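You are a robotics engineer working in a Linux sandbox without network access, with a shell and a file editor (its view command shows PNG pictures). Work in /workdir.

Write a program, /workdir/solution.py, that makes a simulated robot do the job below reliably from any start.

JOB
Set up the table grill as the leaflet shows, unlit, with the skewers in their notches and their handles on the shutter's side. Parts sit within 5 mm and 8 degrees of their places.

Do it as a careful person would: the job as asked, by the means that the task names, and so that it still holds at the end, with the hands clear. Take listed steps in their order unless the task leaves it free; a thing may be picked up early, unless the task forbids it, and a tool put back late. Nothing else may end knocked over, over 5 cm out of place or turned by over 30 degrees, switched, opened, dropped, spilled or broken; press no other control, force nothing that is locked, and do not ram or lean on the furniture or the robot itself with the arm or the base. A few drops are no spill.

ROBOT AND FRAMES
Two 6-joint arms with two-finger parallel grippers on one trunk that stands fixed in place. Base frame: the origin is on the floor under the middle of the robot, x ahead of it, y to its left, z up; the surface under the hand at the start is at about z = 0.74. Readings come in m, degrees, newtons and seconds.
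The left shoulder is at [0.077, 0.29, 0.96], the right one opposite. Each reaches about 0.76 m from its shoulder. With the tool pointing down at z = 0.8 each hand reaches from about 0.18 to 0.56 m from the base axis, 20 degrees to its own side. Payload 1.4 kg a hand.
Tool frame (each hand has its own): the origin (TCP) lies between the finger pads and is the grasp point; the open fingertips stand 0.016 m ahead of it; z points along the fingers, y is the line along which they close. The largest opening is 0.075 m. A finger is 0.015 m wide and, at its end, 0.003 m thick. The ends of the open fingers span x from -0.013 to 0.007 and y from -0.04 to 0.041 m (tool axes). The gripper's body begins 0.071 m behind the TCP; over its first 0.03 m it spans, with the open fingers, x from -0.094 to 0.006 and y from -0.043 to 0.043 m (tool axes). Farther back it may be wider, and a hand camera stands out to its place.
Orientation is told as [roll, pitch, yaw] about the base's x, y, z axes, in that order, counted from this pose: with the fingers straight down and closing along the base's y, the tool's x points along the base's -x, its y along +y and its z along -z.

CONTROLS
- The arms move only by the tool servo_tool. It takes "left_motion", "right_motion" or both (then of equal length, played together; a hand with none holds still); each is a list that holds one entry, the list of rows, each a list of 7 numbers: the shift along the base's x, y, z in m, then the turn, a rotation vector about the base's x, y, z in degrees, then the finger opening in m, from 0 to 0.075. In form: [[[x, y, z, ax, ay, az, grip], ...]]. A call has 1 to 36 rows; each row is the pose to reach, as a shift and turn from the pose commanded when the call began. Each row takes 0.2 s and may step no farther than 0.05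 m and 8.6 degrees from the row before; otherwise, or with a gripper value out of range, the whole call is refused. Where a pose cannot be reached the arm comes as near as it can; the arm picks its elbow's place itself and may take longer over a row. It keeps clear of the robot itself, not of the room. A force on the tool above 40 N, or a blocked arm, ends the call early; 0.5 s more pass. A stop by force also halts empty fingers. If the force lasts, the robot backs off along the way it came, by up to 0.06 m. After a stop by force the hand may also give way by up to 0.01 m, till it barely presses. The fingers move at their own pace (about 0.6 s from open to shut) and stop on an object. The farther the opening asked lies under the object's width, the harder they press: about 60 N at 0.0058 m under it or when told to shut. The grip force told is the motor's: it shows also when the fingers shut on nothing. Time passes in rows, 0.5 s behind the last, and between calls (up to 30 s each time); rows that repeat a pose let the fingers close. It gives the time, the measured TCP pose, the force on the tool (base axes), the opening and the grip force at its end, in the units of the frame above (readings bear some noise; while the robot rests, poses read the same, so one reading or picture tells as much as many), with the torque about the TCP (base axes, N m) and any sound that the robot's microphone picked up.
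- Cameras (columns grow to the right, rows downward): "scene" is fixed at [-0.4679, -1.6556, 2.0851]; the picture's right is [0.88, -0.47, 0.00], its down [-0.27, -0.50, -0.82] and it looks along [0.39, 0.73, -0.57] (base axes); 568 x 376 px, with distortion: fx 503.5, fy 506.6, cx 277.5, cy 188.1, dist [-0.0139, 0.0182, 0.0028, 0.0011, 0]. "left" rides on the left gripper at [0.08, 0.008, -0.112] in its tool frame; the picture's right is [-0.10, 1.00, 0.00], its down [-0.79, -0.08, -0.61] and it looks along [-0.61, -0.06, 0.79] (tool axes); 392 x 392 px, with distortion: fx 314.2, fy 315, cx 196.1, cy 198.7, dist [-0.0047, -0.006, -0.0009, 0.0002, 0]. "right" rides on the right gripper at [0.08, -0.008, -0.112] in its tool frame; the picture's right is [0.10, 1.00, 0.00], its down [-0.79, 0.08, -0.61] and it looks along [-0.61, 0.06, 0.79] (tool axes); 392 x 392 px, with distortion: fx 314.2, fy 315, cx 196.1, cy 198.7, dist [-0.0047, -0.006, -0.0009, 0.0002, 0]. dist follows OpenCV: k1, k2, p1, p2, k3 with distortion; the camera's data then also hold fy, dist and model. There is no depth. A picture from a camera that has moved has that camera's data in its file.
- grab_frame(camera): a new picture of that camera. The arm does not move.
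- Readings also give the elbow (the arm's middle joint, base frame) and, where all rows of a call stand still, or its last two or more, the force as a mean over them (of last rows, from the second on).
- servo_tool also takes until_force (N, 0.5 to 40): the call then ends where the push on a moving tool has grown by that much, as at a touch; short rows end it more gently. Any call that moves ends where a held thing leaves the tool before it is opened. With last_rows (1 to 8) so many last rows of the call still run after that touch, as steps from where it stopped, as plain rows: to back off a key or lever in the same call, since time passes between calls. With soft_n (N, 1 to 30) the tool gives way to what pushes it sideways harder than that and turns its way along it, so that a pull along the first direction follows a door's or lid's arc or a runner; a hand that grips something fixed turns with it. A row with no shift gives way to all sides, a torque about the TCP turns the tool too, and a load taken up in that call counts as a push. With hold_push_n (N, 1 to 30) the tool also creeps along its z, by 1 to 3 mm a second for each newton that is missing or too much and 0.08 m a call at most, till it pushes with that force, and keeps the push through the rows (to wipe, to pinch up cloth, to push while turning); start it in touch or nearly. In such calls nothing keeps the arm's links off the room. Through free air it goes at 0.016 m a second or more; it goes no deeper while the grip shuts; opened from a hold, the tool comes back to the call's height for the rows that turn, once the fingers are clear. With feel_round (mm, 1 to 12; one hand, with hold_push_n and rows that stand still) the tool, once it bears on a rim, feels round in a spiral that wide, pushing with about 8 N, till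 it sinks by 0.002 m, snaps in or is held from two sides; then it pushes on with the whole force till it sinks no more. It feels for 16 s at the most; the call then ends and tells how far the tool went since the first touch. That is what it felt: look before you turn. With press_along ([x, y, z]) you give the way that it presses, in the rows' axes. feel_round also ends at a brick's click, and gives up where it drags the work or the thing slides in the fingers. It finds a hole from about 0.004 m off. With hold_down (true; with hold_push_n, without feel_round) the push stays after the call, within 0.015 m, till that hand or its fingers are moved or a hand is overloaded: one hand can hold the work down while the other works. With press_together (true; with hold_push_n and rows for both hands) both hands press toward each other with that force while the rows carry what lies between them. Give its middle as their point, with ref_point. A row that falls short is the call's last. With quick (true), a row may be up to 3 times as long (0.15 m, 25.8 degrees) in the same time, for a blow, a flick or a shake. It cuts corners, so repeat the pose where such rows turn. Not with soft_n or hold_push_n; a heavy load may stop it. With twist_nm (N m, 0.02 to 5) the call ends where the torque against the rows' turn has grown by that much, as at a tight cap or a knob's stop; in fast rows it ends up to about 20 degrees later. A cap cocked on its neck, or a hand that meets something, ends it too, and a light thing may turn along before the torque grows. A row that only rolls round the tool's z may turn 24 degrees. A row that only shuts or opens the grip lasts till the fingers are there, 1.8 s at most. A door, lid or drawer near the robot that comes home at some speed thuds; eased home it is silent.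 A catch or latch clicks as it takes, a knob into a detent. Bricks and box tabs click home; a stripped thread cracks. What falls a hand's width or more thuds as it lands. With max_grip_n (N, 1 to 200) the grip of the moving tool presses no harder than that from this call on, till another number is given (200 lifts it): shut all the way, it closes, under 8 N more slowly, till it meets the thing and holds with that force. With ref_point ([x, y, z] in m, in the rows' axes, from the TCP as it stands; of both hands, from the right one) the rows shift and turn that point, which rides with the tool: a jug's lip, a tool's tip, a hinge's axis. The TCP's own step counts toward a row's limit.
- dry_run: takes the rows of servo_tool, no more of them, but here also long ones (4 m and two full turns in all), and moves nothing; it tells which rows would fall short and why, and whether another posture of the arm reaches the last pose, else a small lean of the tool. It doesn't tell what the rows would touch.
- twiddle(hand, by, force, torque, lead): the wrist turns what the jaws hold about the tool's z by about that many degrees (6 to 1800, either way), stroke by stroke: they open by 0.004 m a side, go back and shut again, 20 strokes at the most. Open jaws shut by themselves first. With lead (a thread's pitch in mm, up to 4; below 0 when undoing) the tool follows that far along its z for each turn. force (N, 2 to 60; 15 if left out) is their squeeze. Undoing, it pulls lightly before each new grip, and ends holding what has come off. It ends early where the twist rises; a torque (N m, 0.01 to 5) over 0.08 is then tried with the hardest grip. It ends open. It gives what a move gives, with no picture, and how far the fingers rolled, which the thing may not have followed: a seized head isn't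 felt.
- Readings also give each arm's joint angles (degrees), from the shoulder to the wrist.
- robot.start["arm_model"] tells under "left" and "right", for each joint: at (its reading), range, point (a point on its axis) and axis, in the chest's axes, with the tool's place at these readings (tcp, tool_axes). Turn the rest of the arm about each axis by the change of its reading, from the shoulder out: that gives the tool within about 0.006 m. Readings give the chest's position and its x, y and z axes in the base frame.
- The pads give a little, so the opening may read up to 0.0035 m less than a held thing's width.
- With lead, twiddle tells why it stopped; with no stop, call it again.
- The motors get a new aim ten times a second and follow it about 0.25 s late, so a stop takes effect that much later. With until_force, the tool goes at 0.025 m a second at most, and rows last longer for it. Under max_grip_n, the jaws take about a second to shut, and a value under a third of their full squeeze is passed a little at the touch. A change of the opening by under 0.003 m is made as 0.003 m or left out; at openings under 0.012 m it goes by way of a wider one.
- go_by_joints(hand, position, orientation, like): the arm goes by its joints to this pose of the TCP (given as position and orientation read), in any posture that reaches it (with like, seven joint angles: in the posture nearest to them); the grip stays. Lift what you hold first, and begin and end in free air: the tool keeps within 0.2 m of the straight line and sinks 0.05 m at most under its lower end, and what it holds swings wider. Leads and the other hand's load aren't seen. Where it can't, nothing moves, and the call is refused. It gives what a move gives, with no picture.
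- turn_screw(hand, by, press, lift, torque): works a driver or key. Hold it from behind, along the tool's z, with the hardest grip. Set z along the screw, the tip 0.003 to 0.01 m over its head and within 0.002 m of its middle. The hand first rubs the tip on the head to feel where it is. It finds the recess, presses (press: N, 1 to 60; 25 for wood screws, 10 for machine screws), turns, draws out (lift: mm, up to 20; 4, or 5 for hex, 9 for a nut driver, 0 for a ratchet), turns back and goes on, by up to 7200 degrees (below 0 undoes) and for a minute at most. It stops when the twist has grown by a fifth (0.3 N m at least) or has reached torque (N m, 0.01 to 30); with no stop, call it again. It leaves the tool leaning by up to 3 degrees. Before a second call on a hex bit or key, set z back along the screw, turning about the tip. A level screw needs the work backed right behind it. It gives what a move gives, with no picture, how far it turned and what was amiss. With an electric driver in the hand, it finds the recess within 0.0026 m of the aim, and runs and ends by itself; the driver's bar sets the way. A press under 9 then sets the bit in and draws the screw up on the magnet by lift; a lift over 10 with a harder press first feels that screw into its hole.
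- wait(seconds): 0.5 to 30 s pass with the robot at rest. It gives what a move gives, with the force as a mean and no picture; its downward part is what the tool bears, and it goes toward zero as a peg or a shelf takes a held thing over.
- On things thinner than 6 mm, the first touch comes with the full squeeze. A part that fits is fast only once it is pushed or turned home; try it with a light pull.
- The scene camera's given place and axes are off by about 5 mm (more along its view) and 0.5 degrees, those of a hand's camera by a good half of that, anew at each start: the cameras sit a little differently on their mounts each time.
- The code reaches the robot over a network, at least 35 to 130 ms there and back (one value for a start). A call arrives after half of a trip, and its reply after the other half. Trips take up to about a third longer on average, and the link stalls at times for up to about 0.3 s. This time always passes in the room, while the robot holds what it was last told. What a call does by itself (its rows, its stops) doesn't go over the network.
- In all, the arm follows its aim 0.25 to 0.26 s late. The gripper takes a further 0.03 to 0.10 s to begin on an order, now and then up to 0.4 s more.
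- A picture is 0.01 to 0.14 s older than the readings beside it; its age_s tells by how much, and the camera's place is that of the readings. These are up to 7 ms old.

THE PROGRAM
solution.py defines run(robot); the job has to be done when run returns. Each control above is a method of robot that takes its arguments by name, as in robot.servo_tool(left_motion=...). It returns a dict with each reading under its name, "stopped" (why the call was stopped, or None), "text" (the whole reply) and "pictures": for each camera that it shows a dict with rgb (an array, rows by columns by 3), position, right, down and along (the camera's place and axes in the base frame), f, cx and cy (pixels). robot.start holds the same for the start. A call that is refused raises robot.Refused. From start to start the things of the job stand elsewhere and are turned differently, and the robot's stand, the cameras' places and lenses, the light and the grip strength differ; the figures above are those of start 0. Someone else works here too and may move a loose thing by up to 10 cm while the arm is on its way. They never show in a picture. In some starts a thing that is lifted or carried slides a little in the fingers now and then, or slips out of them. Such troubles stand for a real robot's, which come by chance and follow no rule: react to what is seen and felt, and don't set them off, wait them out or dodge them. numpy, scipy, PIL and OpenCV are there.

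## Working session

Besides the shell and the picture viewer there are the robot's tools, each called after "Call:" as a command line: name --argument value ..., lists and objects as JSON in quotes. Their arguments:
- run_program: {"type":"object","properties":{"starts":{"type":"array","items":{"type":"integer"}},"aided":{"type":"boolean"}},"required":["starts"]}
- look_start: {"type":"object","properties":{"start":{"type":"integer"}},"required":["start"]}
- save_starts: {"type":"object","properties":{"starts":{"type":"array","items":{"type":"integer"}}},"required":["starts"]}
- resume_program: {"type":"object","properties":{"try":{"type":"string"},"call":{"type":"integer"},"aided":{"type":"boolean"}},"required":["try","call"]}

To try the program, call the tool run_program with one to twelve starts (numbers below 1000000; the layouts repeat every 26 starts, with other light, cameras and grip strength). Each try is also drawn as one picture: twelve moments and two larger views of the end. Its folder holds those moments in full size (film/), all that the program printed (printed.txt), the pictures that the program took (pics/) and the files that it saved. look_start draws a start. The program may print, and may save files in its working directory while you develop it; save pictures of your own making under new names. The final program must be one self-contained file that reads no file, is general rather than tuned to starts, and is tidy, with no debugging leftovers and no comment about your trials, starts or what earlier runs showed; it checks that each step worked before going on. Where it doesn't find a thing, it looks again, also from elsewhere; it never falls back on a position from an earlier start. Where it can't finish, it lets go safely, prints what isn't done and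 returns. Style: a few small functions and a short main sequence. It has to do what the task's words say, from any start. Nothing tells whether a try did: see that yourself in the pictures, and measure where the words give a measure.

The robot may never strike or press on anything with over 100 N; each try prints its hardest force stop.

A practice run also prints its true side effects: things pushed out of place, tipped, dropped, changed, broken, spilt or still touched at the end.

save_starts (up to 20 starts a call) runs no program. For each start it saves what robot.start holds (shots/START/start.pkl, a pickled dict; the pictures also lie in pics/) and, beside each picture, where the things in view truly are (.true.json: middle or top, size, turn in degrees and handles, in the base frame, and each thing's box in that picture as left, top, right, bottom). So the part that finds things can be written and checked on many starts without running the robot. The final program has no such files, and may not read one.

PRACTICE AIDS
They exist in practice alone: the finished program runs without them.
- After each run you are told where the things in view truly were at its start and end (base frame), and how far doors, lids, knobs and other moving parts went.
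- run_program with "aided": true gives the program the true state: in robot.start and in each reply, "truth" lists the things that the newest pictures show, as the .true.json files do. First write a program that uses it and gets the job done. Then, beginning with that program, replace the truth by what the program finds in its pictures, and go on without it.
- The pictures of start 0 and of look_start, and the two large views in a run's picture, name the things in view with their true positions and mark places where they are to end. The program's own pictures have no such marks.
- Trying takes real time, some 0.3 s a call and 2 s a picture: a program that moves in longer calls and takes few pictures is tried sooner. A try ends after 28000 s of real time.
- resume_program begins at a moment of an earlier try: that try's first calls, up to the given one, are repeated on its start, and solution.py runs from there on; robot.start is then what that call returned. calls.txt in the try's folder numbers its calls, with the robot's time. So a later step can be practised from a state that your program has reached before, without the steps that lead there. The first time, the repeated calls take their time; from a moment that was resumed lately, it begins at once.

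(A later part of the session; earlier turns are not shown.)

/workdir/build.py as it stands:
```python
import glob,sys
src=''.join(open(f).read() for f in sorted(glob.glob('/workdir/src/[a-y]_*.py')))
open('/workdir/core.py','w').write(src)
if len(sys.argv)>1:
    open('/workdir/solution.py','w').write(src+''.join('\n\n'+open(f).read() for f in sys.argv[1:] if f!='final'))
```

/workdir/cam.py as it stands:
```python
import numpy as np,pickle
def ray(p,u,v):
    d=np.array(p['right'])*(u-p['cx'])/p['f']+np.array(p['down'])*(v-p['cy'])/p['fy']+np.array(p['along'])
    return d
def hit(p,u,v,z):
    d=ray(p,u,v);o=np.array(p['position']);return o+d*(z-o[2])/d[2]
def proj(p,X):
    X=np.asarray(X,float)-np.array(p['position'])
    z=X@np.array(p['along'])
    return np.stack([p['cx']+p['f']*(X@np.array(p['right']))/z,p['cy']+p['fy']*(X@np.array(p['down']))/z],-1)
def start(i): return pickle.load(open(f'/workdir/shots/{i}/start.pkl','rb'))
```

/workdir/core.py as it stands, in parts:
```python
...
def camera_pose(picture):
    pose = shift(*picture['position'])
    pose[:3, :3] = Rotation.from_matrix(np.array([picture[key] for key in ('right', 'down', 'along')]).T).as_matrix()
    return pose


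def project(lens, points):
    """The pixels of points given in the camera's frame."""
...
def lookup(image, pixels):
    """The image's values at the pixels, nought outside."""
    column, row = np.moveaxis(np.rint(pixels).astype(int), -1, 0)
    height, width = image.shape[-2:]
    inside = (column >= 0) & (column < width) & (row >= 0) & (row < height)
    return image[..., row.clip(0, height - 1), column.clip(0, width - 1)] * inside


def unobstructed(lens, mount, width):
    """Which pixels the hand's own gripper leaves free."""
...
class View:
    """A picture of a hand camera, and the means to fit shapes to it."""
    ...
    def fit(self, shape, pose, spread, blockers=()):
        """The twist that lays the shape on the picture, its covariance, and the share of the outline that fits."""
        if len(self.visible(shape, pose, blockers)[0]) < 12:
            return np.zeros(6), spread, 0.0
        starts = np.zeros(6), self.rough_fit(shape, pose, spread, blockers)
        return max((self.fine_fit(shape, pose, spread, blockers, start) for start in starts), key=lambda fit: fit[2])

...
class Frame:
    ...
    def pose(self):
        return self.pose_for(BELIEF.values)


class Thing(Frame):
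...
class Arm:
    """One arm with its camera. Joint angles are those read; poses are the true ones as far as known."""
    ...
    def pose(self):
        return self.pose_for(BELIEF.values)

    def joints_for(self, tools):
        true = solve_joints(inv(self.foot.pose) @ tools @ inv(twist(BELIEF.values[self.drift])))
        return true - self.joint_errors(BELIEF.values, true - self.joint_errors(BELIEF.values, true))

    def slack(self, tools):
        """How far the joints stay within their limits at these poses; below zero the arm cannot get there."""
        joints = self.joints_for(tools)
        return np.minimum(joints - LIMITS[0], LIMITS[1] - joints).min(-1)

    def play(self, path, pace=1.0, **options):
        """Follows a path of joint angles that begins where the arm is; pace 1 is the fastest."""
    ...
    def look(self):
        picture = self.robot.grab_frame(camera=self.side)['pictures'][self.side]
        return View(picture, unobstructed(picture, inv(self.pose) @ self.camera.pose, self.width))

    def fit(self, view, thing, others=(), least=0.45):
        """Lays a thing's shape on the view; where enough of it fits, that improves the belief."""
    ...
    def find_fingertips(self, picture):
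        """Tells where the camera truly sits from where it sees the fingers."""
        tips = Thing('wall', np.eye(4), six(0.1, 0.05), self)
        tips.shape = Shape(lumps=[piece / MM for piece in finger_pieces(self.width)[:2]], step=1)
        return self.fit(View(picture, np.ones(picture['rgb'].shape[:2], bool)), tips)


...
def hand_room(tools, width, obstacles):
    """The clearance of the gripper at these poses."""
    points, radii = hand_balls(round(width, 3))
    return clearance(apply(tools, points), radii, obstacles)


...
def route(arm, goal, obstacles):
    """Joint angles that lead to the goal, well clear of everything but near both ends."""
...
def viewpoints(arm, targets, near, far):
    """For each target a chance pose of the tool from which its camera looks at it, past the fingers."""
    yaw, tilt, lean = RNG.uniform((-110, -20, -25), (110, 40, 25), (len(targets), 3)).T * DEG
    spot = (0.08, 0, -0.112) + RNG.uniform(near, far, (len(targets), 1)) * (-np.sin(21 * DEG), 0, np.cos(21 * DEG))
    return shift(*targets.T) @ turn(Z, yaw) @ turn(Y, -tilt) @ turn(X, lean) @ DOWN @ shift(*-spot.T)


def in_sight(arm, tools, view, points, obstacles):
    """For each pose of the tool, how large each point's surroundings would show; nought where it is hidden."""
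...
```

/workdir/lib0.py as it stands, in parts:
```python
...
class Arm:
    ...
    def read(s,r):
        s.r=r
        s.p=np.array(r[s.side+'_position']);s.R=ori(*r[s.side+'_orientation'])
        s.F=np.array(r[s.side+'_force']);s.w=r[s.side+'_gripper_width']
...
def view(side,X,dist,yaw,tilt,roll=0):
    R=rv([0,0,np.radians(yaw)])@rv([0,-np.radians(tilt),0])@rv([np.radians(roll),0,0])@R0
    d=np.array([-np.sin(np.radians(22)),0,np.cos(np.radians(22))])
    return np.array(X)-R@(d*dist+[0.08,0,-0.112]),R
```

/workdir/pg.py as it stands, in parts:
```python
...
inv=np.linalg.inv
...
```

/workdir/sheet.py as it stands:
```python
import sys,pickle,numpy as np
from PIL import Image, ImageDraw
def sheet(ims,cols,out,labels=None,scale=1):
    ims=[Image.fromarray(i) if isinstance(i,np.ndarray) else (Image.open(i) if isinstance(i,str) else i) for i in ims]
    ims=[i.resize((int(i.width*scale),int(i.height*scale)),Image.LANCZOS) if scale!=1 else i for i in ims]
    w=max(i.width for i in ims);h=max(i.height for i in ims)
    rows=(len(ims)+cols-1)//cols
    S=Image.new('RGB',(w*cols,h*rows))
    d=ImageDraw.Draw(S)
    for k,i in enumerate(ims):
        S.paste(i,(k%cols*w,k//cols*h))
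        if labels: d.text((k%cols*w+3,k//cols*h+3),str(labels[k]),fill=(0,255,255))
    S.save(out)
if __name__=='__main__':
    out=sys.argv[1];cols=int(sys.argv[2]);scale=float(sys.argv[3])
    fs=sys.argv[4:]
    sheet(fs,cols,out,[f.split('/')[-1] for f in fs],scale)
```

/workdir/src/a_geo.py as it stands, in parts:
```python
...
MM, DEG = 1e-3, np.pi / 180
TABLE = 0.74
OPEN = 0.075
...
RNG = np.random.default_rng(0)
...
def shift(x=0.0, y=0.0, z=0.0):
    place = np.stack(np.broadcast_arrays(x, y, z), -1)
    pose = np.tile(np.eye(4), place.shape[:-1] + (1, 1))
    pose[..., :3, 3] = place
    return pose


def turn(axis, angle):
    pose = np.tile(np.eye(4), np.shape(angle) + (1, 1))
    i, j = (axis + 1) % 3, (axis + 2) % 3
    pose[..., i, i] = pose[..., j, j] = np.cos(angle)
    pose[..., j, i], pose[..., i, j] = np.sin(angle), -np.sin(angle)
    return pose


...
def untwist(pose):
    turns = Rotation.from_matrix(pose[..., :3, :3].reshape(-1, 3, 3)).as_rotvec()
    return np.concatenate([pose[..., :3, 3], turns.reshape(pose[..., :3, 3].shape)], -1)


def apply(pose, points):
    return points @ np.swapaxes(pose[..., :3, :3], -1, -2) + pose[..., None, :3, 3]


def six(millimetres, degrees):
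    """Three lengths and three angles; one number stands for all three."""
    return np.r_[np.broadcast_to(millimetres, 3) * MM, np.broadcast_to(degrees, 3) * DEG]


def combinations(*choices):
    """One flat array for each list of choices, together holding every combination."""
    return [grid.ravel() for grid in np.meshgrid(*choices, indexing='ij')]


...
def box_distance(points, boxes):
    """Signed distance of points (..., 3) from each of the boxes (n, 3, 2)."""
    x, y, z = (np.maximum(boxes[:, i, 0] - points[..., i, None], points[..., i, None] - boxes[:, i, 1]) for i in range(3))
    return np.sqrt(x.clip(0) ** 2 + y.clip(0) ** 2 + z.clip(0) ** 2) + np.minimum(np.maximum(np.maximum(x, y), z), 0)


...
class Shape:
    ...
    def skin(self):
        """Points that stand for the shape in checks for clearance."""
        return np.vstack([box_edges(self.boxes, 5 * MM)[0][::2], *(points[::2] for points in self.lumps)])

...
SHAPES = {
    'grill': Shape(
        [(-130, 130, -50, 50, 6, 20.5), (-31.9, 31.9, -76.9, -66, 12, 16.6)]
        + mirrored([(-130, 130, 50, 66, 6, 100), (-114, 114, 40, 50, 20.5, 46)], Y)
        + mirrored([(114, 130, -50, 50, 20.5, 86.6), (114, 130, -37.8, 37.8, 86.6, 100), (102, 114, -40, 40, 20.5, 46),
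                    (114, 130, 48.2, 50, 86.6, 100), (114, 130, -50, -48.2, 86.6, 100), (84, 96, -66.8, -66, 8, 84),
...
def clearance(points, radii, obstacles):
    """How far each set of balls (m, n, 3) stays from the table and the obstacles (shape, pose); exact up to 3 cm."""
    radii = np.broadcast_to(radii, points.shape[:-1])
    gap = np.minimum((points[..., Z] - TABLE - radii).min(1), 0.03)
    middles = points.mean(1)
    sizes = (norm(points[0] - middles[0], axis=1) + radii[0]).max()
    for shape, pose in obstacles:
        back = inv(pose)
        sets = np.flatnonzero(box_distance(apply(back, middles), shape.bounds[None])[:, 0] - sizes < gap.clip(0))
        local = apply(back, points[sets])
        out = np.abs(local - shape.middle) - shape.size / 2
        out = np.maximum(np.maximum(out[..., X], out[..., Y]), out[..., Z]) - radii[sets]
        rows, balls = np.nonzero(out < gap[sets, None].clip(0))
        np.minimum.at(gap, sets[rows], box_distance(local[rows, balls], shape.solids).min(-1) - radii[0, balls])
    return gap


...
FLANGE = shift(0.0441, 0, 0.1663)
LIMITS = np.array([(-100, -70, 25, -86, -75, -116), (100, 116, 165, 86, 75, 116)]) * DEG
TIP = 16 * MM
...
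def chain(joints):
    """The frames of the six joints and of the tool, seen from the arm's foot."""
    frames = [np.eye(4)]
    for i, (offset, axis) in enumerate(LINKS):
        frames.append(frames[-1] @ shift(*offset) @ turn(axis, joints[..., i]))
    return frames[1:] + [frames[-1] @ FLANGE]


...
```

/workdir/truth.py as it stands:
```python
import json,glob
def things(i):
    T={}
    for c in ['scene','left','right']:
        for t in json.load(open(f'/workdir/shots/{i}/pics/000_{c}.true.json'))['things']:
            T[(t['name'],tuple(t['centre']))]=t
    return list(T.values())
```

```bash
cd /workdir; python -c "
from cam import start
from sheet import sheet
import cv2
ims=[]
for i in (14,22):
    r=start(i);print(r['left_position'],r['right_position'],r['left_orientation'])
    ims+=[r['pictures'][c]['rgb'] for c in('scene','left','right')]
sheet(ims,3,'view/a.png')
for i in range(26):
    r=start(i);print(i,r['left_position'],r['right_position'],r['left_orientation'],r['pictures']['scene']['position'])
"
```

```text
[0.0698, 0.5705, 1.0248] [0.4, -0.3011, 0.8847] [0.0, 0.3, 0.2]
[0.1578, 0.5436, 1.034] [0.2727, 0.0123, 0.9935] [0.5, 0.2, 0.3]
0 [0.3056, 0.1335, 0.9932] [0.3091, -0.1267, 0.9931] [-0.3, 0.1, -0.2] [-0.4679 -1.6556  2.0851]
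1 [0.265, 0.4523, 1.0231] [0.2872, -0.1702, 0.9929] [0.5, 0.0, 0.3] [ 0.0504 -0.3445  1.7505]
2 [0.2567, 0.4626, 0.9906] [0.2614, -0.0812, 0.9931] [0.6, 0.1, 0.3] [-0.492  -1.4633  2.2421]
3 [0.2718, 0.0331, 0.993] [0.3004, -0.2541, 0.9935] [0.0, -0.4, -0.3] [-0.1369 -1.0602  2.1527]
4 [0.3132, 0.2407, 0.993] [0.2713, -0.0322, 0.9935] [-0.5, -0.3, -0.2] [-0.4014 -0.8421  2.0417]
5 [0.2359, 0.4929, 0.9926] [0.27, -0.0444, 0.9934] [0.5, 0.1, 0.3] [ 0.2747 -0.6845  1.4158]
6 [0.2579, 0.4608, 0.9924] [0.3117, -0.1165, 0.9938] [0.6, 0.1, 0.3] [-0.3271 -1.7151  1.9957]
7 [0.2912, 0.1636, 0.9929] [0.313, -0.119, 0.9933] [-0.2, -0.1, -0.2] [-0.0791 -0.9187  2.3095]
8 [0.2672, 0.0598, 0.993] [0.3257, -0.2233, 0.993] [0.3, -0.1, -0.3] [ 0.3366 -0.2465  1.8555]
9 [0.2671, 0.0634, 0.9931] [0.3259, -0.2229, 0.9929] [0.0, -0.4, -0.2] [-0.0938 -1.0237  2.3131]
10 [0.2966, 0.1527, 0.9931] [0.3143, -0.1125, 0.9934] [-0.4, -0.1, -0.3] [0.1259 0.0769 1.8661]
11 [0.2627, 0.4557, 0.9909] [0.3058, -0.1343, 0.9933] [0.6, 0.1, 0.2] [ 0.0582 -0.6954  1.3989]
12 [0.2896, 0.1648, 0.9933] [0.3085, -0.1277, 0.9933] [-0.1, 0.3, -0.2] [-0.2677 -0.6252  1.9015]
13 [0.2604, 0.0814, 1.0235] [0.2838, -0.1756, 0.9932] [-0.5, 0.1, -0.2] [-0.2683 -1.6879  2.1169]
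14 [0.0698, 0.5705, 1.0248] [0.4, -0.3011, 0.8847] [0.0, 0.3, 0.2] [ 0.5193 -0.4484  1.6428]
15 [0.2697, 0.0502, 1.0152] [0.2806, -0.1807, 1.0337] [0.0, -0.3, -0.3] [ 0.2755 -0.8271  1.4511]
16 [0.2692, 0.0556, 0.993] [0.2809, -0.1802, 1.0331] [-0.2, -0.6, -0.3] [ 0.2998 -0.652   1.5911]
17 [0.2687, 0.0574, 0.9931] [0.2924, -0.1611, 0.9932] [-0.1, -0.5, -0.3] [-0.0576 -0.8833  2.3195]
18 [0.2597, 0.083, 1.02] [0.3294, -0.2181, 0.9933] [-0.4, 0.1, -0.3] [-0.1991 -0.9735  2.1829]
19 [0.334, 0.2125, 0.993] [0.3136, -0.1176, 0.9932] [0.2, -0.3, -0.3] [ 0.1753 -0.6408  1.4586]
20 [0.2728, 0.0259, 0.9932] [0.2762, -0.1875, 1.0169] [-0.1, -0.4, -0.3] [ 0.0695 -0.317   1.8158]
21 [0.3109, 0.1208, 0.9933] [0.3005, -0.1501, 0.9934] [-0.5, 0.0, -0.2] [ 0.141  -0.7221  1.3994]
22 [0.1578, 0.5436, 1.034] [0.2727, 0.0123, 0.9935] [0.5, 0.2, 0.3] [ 0.6728 -0.3851  1.5536]
23 [0.3061, 0.1317, 0.9934] [0.2579, -0.4658, 0.9933] [-0.3, 0.1, -0.2] [ 0.3164 -0.6072  1.6534]
24 [0.268, 0.0601, 0.993] [0.3096, -0.2446, 0.9933] [0.0, -0.3, -0.2] [ 0.0058 -0.7108  1.4948]
25 [0.2607, 0.0793, 0.993] [0.309, -0.126, 0.9932] [-0.4, 0.1, -0.2] [ 0.0768 -0.6604  1.4503]
```

View /workdir/view/a.png

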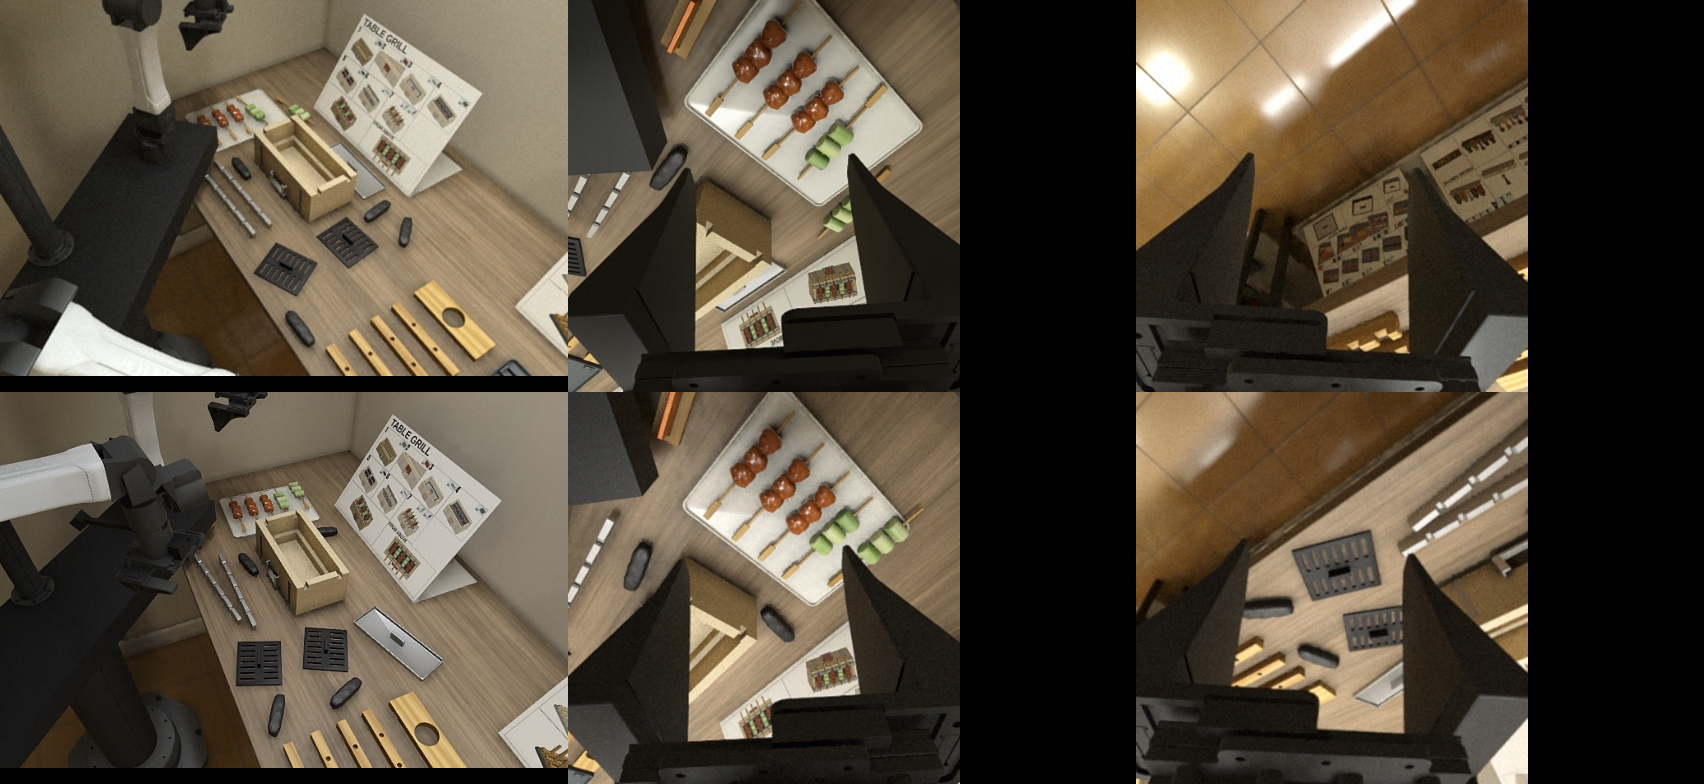

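```bash
cd /workdir; sed -i 's/LIMITS = np.array(\[(-100, -70, 25, -86, -75, -116), (100, 116, 165, 86, 75, 116)\])/LIMITS = np.array([(-135, -70, 25, -86, -75, -116), (135, 116, 165, 86, 75, 116)])/' src/a_geo.py; python build.py; cat > t5.py <<'E'
from core import *
import core,pickle,time
from sheet import sheet
from pg import draw
from cam import start
from truth import things
np.set_printoptions(precision=3,suppress=True,linewidth=170)
def top_view(view,eye,images,height,corner,size,cell):
    x,y=np.meshgrid(corner[0]+cell*np.arange(size[0]),corner[1]+cell*np.arange(size[1]),indexing='ij')
    local=apply(inv(eye),np.stack([x,y,np.full(x.shape,TABLE+height)],-1))
    px=project(view.picture,local).astype(np.float32)
    ok=lookup(view.free,px)&(local[...,2]>0.05)
    return cv2.remap(images,px,None,cv2.INTER_LINEAR),ok
def grill_guesses(view,eye):
    cell=0.004;corner=(0,-0.6)
    I,ok=top_view(view,eye,np.log(view.picture['rgb'].astype(np.float32).sum(-1)+10),0.1,corner,(220,350),cell)
    ok=ok.astype(np.float32);b=lambda s:cv2.GaussianBlur(I*ok,(0,0),s)/(cv2.GaussianBlur(ok,(0,0),s)+1e-6)
    B=(b(1)-b(4)).clip(-0.15,0.15)*ok
    u=np.arange(-38,39)*cell;P=np.stack([*np.meshgrid(u,u,indexing='ij'),np.full((77,77),0.099)],-1)
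    A=np.arange(0,180,5)*DEG;S=[]
    for a in A:
        k=(box_distance(apply(turn(Z,-a),P),SHAPES['grill'].boxes[SHAPES['grill'].boxes[:,2,1]>0.099]).min(-1)<0).astype(np.float32)
        S.append(cv2.filter2D(B,-1,k/k.sum(),borderType=cv2.BORDER_CONSTANT))
    S=np.array(S);k,i,j=np.unravel_index(S.argmax(),S.shape)
    return S.max()/0.15,shift(corner[0]+i*cell,corner[1]+j*cell,TABLE)@turn(Z,A[k])
for i in range(28):
    r=start(i);t=[t for t in things(i) if 'grill' in t['name']];out=[]
    class R:start=r
    for c in('scene','left','right'):
        p=r['pictures'][c];eye=camera_pose(p)
        free=np.ones(p['rgb'].shape[:2],bool)
        if c!='scene':
            a=Arm(R,c);free=unobstructed(p,inv(a.pose)@a.camera.pose,a.width)
        s,T=grill_guesses(View(p,free),eye)
        out.append('%.2f (%.3f %.3f %4.0f)'%(s,T[0,3],T[1,3],np.arctan2(T[1,0],T[0,0])/DEG-180))
    print(i,t and (t[0]['centre'][:2],t[0]['yaw']),*out)
E
time python t5.py
```

```text
0 ([0.46, 0.013], -90.0) 0.71 (0.456 -0.016  -90) 0.59 (0.464 0.020  -90) 0.49 (0.468 -0.036  -90)
1 [] 0.65 (0.512 0.056  -90) 0.41 (0.424 0.320  -75) 0.51 (0.308 -0.104  -85)
2 [] 0.62 (0.224 -0.468  -95) 0.40 (0.424 0.376  -10) 0.53 (0.348 -0.112  -85)
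3 [] 0.74 (0.356 -0.324 -175) 0.50 (0.504 -0.052  -95) 0.41 (0.388 -0.192  -80)
4 ([0.46, 0.213], -90.0) 0.70 (0.192 0.624 -115) 0.51 (0.500 0.280  -90) 0.45 (0.340 -0.008  -10)
5 [] 0.91 (0.532 0.128  -90) 0.52 (0.356 0.416 -175) 0.63 (0.296 -0.028  -90)
6 [] 0.75 (0.240 -0.292  -90) 0.42 (0.340 0.352 -160) 0.44 (0.340 -0.008  -85)
7 [] 0.67 (0.352 -0.216 -180) 0.51 (0.528 0.060  -90) 0.41 (0.304 -0.168 -180)
8 [] 0.87 (0.612 -0.048  -90) 0.59 (0.372 0.044  -90) 0.53 (0.456 -0.232 -180)
9 [] 0.64 (0.268 -0.380  -90) 0.46 (0.500 0.020  -90) 0.45 (0.376 -0.260 -180)
10 ([0.461, 0.113], -90.0) 0.62 (0.280 -0.048  -95) 0.53 (0.480 0.112  -85) 0.41 (0.376 -0.196  -90)
11 [] 0.78 (0.344 -0.244 -175) 0.49 (0.376 0.376 -180) 0.51 (0.328 -0.160 -175)
12 ([0.41, 0.063], -90.0) 0.67 (0.144 0.580 -110) 0.52 (0.408 0.072  -90) 0.44 (0.324 -0.068  -85)
13 [] 0.93 (0.580 0.012  -90) 0.59 (0.336 0.020  -90) 0.70 (0.340 -0.152  -90)
14 [] 0.91 (0.388 0.400  -45) 0.49 (0.136 0.628 -135) 0.18 (0.460 -0.244 -145)
15 [] 0.95 (0.520 -0.036  -90) 0.48 (0.504 -0.052  -90) 0.56 (0.304 -0.188  -90)
16 [] 0.89 (0.612 -0.032  -90) 0.55 (0.268 0.024  -85) 0.52 (0.388 -0.052  -85)
17 ([0.46, 0.013], -90.0) 0.62 (0.244 -0.300  -90) 0.57 (0.480 -0.004  -85) 0.41 (0.368 -0.124 -100)
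18 [] 0.82 (0.324 -0.288  -90) 0.60 (0.344 0.064  -85) 0.50 (0.420 -0.212  -10)
19 ([0.46, 0.113], -90.0) 0.72 (0.260 -0.204  -90) 0.61 (0.464 0.112  -90) 0.45 (0.380 -0.124 -180)
20 ([0.461, -0.037], -90.0) 0.54 (0.332 -0.132 -160) 0.56 (0.468 -0.056  -90) 0.51 (0.468 -0.048  -90)
21 ([0.46, 0.063], -90.0) 0.78 (0.268 -0.228  -95) 0.60 (0.476 0.048  -90) 0.48 (0.380 -0.160 -100)
22 [] 0.92 (0.424 0.380  -45) 0.49 (0.272 0.540  -40) 0.46 (0.260 -0.004  -50)
23 [] 0.94 (0.620 0.060  -90) 0.68 (0.380 0.108  -90) 0.59 (0.264 -0.408  -85)
24 [] 0.69 (0.300 -0.252  -80) 0.36 (0.528 -0.064  -90) 0.48 (0.388 -0.248 -170)
25 ([0.46, 0.063], -90.0) 0.81 (0.324 -0.236 -180) 0.56 (0.472 0.052  -90) 0.46 (0.368 -0.096  -85)
26 ([0.46, 0.013], -90.0) 0.53 (0.600 0.004  -90) 0.50 (0.460 0.020  -90) 0.51 (0.468 0.012  -90)
27 [] 0.67 (0.256 -0.392  -90) 0.44 (0.376 0.380 -175) 0.45 (0.380 -0.172 -180)
real	0m20.809s
user	0m20.291s
sys	0m0.502s
```

```bash
cd /workdir; cat > x_survey.py <<'E'
import pickle
def truth_pose(t):
    T=shift(t['centre'][0],t['centre'][1],t['foot_top_z'][0])@turn(Z,t['yaw']*DEG)
    return T@shift(0,5.4*MM) if 'grill' in t['name'] else T
def run(robot):
    arms=[Arm(robot,s) for s in('left','right')]
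    views={};log=[]
    class R:
        def grab_frame(s,camera):
            s.r=robot.grab_frame(camera=camera);return s.r
        def servo_tool(s,**k): return robot.servo_tool(**k)
    r=R()
    for a in arms:
        a.find_fingertips(robot.start['pictures'][a.side]);a.robot=r
    truths=list(robot.start['truth'])
    def record(a,v,truth,g=None):
        q=a.fit(v,g) if g else 0;views[a]=v;truths.extend(truth)
        log.append(dict(side=a.side,pic=v.picture,free=v.free,eye=a.camera.pose,grill=g and g.pose,truth=truth,q=q,reading=a.reading,width=a.width))
    for a in arms:
        p=robot.start['pictures'][a.side];record(a,View(p,unobstructed(p,inv(a.pose)@a.camera.pose,a.width)),robot.start['truth'])
    fixed=[(SHAPES['robot'],np.eye(4))]
    def obst(a): return fixed+[(SHAPES['hand'],o.pose) for o in arms if o is not a]
    def goto(a,q):
        a.play(route(a,q,obst(a)));e=untwist(inv(chain(a.joints)[-1])@chain(q)[-1])
        if norm(e[:3])>0.006 or norm(e[3:])>0.03 or a.stopped:print('   MISS',e/six(1,1),a.stopped,q/DEG)
    park=np.array([0,-25,95,84,0,0])*DEG
    for a in arms: goto(a,park)
    for k,(s,x,y) in enumerate([(0,.5,.1),(0,.42,.35),(1,.5,0),(0,.55,0),(0,.6,0.1),(0,.4,0.4),(0,.5,0.2),(0,.5,-0.05),(0,.55,0.05)]):
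        if k>2 and any('grill' in t['name'] for t in truths):break
        a=arms[s];T=viewpoints(a,np.tile([x,y,0.82],(3000,1)),0.28,0.36);T=T[a.slack(T)>5*DEG]
        T=T[(T[:,2,3]>0.95)&(T[:,0,3]<0.42)&(abs(T[:,1,3])<0.34)&(T[:,1,3]*a.sign>0)];T=T[hand_room(T,OPEN,obst(a))>0.029]
        if not len(T):print('none',k);continue
        i=np.argmax(T[:,2,3]-0.05*norm(a.joints_for(T)-a.joints,axis=1));goto(a,a.joints_for(T[i]));v=a.look();record(a,v,r.r['truth'])
    t=[t for t in truths if 'grill' in t['name']][0];print(t['centre'],t['yaw'])
    g=Thing('grill',truth_pose(t),six((1,1,.1),(.1,.1,.3)));G=g.pose
    leaflet=(SHAPES['leaflet'],G@shift(-0.045,0.172)@turn(X,-30*DEG))
    fixed+=[leaflet,(SHAPES['wall'],G@shift(-0.48)),(g.shape,shift(0,0,0.03)@G)]
    goto(arms[1],park)
    x,y=combinations(np.arange(-0.46,0.5,0.025),np.arange(-0.27,0.27,0.025))
    grid=np.c_[x,y,np.full(len(x),0.01)]
    grid=apply(G,grid[(box_distance(grid,g.shape.bounds[None])[:,0]>0.015)&~((y>0.17)&(abs(x+0.045)<0.225))])
    seen=np.zeros(len(grid));tall=[(g.shape,G),leaflet]
    for a in arms:
        mine=norm(grid-a.foot.base[:3,3],axis=1)<norm(grid-a.foot.base[:3,3]*(1,-1,1),axis=1)+0.05
        for k in range(12):
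            tg=np.tile(g.middle,(3000,1)) if k<2 else grid[RNG.integers(len(grid),size=3000)]
            T=viewpoints(a,tg,*((0.25,0.35) if k<2 else (0.3,0.48)));T=T[a.slack(T)>5*DEG][:400]
            if not len(T):continue
            T=T[(hand_room(T,OPEN,obst(a))>0.029)&(T[:,2,3]>TABLE+0.12)&(T[:,1,3]*a.sign>-0.1)]
            if not len(T):continue
            J=a.joints_for(T);S=in_sight(a,T,views[a],grid,tall)
            gain=((S.clip(0,0.75)-seen).clip(0)*mine).sum(1)
            if k<2: gain=gain*0.2+100*in_sight(a,T,views[a],apply(g.pose,g.shape.skin[g.shape.skin[:,2]>0.09]),[]).clip(0,1).mean(1)
            i=np.argmax(gain-2*norm(J-a.joints,axis=1))
            if gain[i]<4:break
            goto(a,J[i]);v=a.look();record(a,v,r.r['truth'],g)
            seen=np.maximum(seen,in_sight(a,a.pose[None],v,grid,tall)[0].clip(0,0.75))
        goto(a,park)
    print([round(l['q'],2) for l in log],(seen>0.5).mean().round(2))
    pickle.dump(log,open('log.pkl','wb'))
E
python build.py x_survey.py
```

```text
(no output)
```

Call:
run_program --starts '[14,16]' --aided true

```text
start 14: the program ran to its end; ended at 66 s after 37 calls; force stops 0; side effects: none; picture: runs/009_start14/film.png
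truly, at the start (base frame, m): ash pan middle [0.514, 0.472, 0.752], turned -46.0 degrees; fire grate middle [0.409, 0.134, 0.752], turned -18.0 degrees; fire grate middle [0.533, 0.238, 0.752], turned -39.0 degrees; charcoal stick middle [0.467, -0.002, 0.751], turned -43.0 degrees; charcoal stick middle [0.663, 0.291, 0.751], turned 85.0 degrees; charcoal stick middle [0.229, 0.404, 0.751], turned -45.0 degrees; charcoal stick middle [0.593, 0.339, 0.751], turned 53.0 degrees; vent shutter middle [0.044, 0.477, 0.766], turned -40.0 degrees; skewer rail middle [0.224, 0.286, 0.752], turned -42.0 degrees; skewer rail middle [0.254, 0.321, 0.752], turned -42.0 degrees; chicken skewer middle [0.093, 0.538, 0.754], turned 44.0 degrees; leek skewer middle [0.194, 0.645, 0.754], turned -130.0 degrees; chicken skewer middle [0.127, 0.571, 0.754], turned 44.0 degrees; leek skewer middle [0.319, 0.674, 0.75], turned -126.0 degrees; chicken skewer middle [0.162, 0.604, 0.754], turned 44.0 degrees; shutter holder middle [0.044, 0.477, 0.748], turned -40.0 degrees
truly, at the end (base frame, m): ash pan middle [0.514, 0.472, 0.752], turned -46.0 degrees; fire grate middle [0.409, 0.134, 0.752], turned -18.0 degrees; fire grate middle [0.533, 0.238, 0.752], turned -39.0 degrees; charcoal stick middle [0.467, -0.002, 0.751], turned -43.0 degrees; charcoal stick middle [0.663, 0.291, 0.751], turned 85.0 degrees; charcoal stick middle [0.229, 0.404, 0.751], turned -45.0 degrees; charcoal stick middle [0.593, 0.339, 0.751], turned 53.0 degrees; skewer rail middle [0.224, 0.286, 0.752], turned -42.0 degrees; skewer rail middle [0.254, 0.321, 0.752], turned -42.0 degrees; chicken skewer middle [0.093, 0.538, 0.754], turned 44.0 degrees; leek skewer middle [0.194, 0.645, 0.754], turned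 -130.0 degrees; chicken skewer middle [0.127, 0.571, 0.754], turned 44.0 degrees; leek skewer middle [0.319, 0.674, 0.75], turned -126.0 degrees; chicken skewer middle [0.162, 0.604, 0.754], turned 44.0 degrees; clay table grill middle [0.387, 0.405, 0.79], turned -45.0 degrees
[0.387, 0.405, 0.79] -45.0
[0, 0, 0, 0, 0, np.float64(0.96), np.float64(0.9), np.float64(0.93), np.float64(0.46), np.float64(0.83), 0.0, np.float64(0.9), np.float64(0.89), 0.0, 0.0, np.float64(0.99), np.float64(0.9), np.float64(0.93)] 1.0

start 16: the program crashed; ended at 13 s after 10 calls; force stops 0; side effects: none; picture: runs/009_start16/film.png
truly, at the start (base frame, m): ash pan middle [0.72, -0.291, 0.752], turned -87.0 degrees; fire grate middle [0.438, -0.254, 0.752], turned -84.0 degrees; fire grate middle [0.557, -0.24, 0.752], turned -89.0 degrees; charcoal stick middle [0.447, -0.356, 0.751], turned 160.0 degrees; charcoal stick middle [0.606, -0.394, 0.751], turned 20.0 degrees; charcoal stick middle [0.751, 0.072, 0.751], turned 142.0 degrees; charcoal stick middle [0.494, -0.11, 0.751], turned -102.0 degrees; vent shutter middle [0.402, 0.227, 0.766], turned -109.0 degrees; skewer rail middle [0.393, 0.024, 0.752], turned -92.0 degrees; skewer rail middle [0.449, -0.024, 0.752], turned -89.0 degrees; chicken skewer middle [0.484, 0.227, 0.754], turned 2.0 degrees; leek skewer middle [0.654, 0.261, 0.754], turned 3.0 degrees; chicken skewer middle [0.532, 0.229, 0.754], turned 2.0 degrees; leek skewer middle [0.789, 0.241, 0.75], turned 16.0 degrees; chicken skewer middle [0.58, 0.231, 0.754], turned 2.0 degrees; shutter holder middle [0.402, 0.227, 0.748], turned -109.0 degrees
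truly, at the end (base frame, m): ash pan middle [0.72, -0.291, 0.752], turned -87.0 degrees; fire grate middle [0.438, -0.254, 0.752], turned -84.0 degrees; fire grate middle [0.557, -0.24, 0.752], turned -89.0 degrees; charcoal stick middle [0.447, -0.356, 0.751], turned 160.0 degrees; charcoal stick middle [0.606, -0.394, 0.751], turned 20.0 degrees; charcoal stick middle [0.751, 0.072, 0.751], turned 142.0 degrees; charcoal stick middle [0.494, -0.11, 0.751], turned -102.0 degrees; vent shutter middle [0.402, 0.227, 0.766], turned -109.0 degrees; skewer rail middle [0.393, 0.024, 0.752], turned -92.0 degrees; skewer rail middle [0.449, -0.024, 0.752], turned -89.0 degrees; chicken skewer middle [0.484, 0.227, 0.754], turned 2.0 degrees; leek skewer middle [0.654, 0.261, 0.754], turned 3.0 degrees; chicken skewer middle [0.532, 0.229, 0.754], turned 2.0 degrees; leek skewer middle [0.789, 0.241, 0.75], turned 16.0 degrees; chicken skewer middle [0.58, 0.231, 0.754], turned 2.0 degrees; shutter holder middle [0.402, 0.227, 0.748], turned -109.0 degrees
Traceback (most recent call last):
  File "solution.py", line 679, in run
    T=T[(T[:,2,3]>0.95)&(T[:,0,3]<0.42)&(abs(T[:,1,3])<0.34)&(T[:,1,3]*a.sign>0)];T=T[hand_room(T,OPEN,obst(a))>0.029]
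                                                                                      ~~~~~~~~~^^^^^^^^^^^^^^^^
  File "solution.py", line 586, in hand_room
    return clearance(apply(tools, points), radii, obstacles)
  File "solution.py", line 208, in clearance
    sizes = (norm(points[0] - middles[0], axis=1) + radii[0]).max()
                  ~~~~~~^^^
IndexError: index 0 is out of bounds for axis 0 with size 0
```

```bash
cd /workdir; python - <<'E'
s=open('src/a_geo.py').read()
s=s.replace("sizes = (norm(points[0] - middles[0], axis=1) + radii[0]).max()","sizes = (norm(points[:1] - middles[:1, None], axis=2) + radii[:1]).max(initial=0)")
s=s.replace("- radii[0, balls])","- radii[rows, balls])")
open('src/a_geo.py','w').write(s)
s=open('x_survey.py').read()
s=s.replace("0.28,0.36)","0.28,0.45)").replace("print([round(l['q'],2) for l in log],","print(")
open('x_survey.py','w').write(s)
E
python build.py x_survey.py
```

```text
(no output)
```

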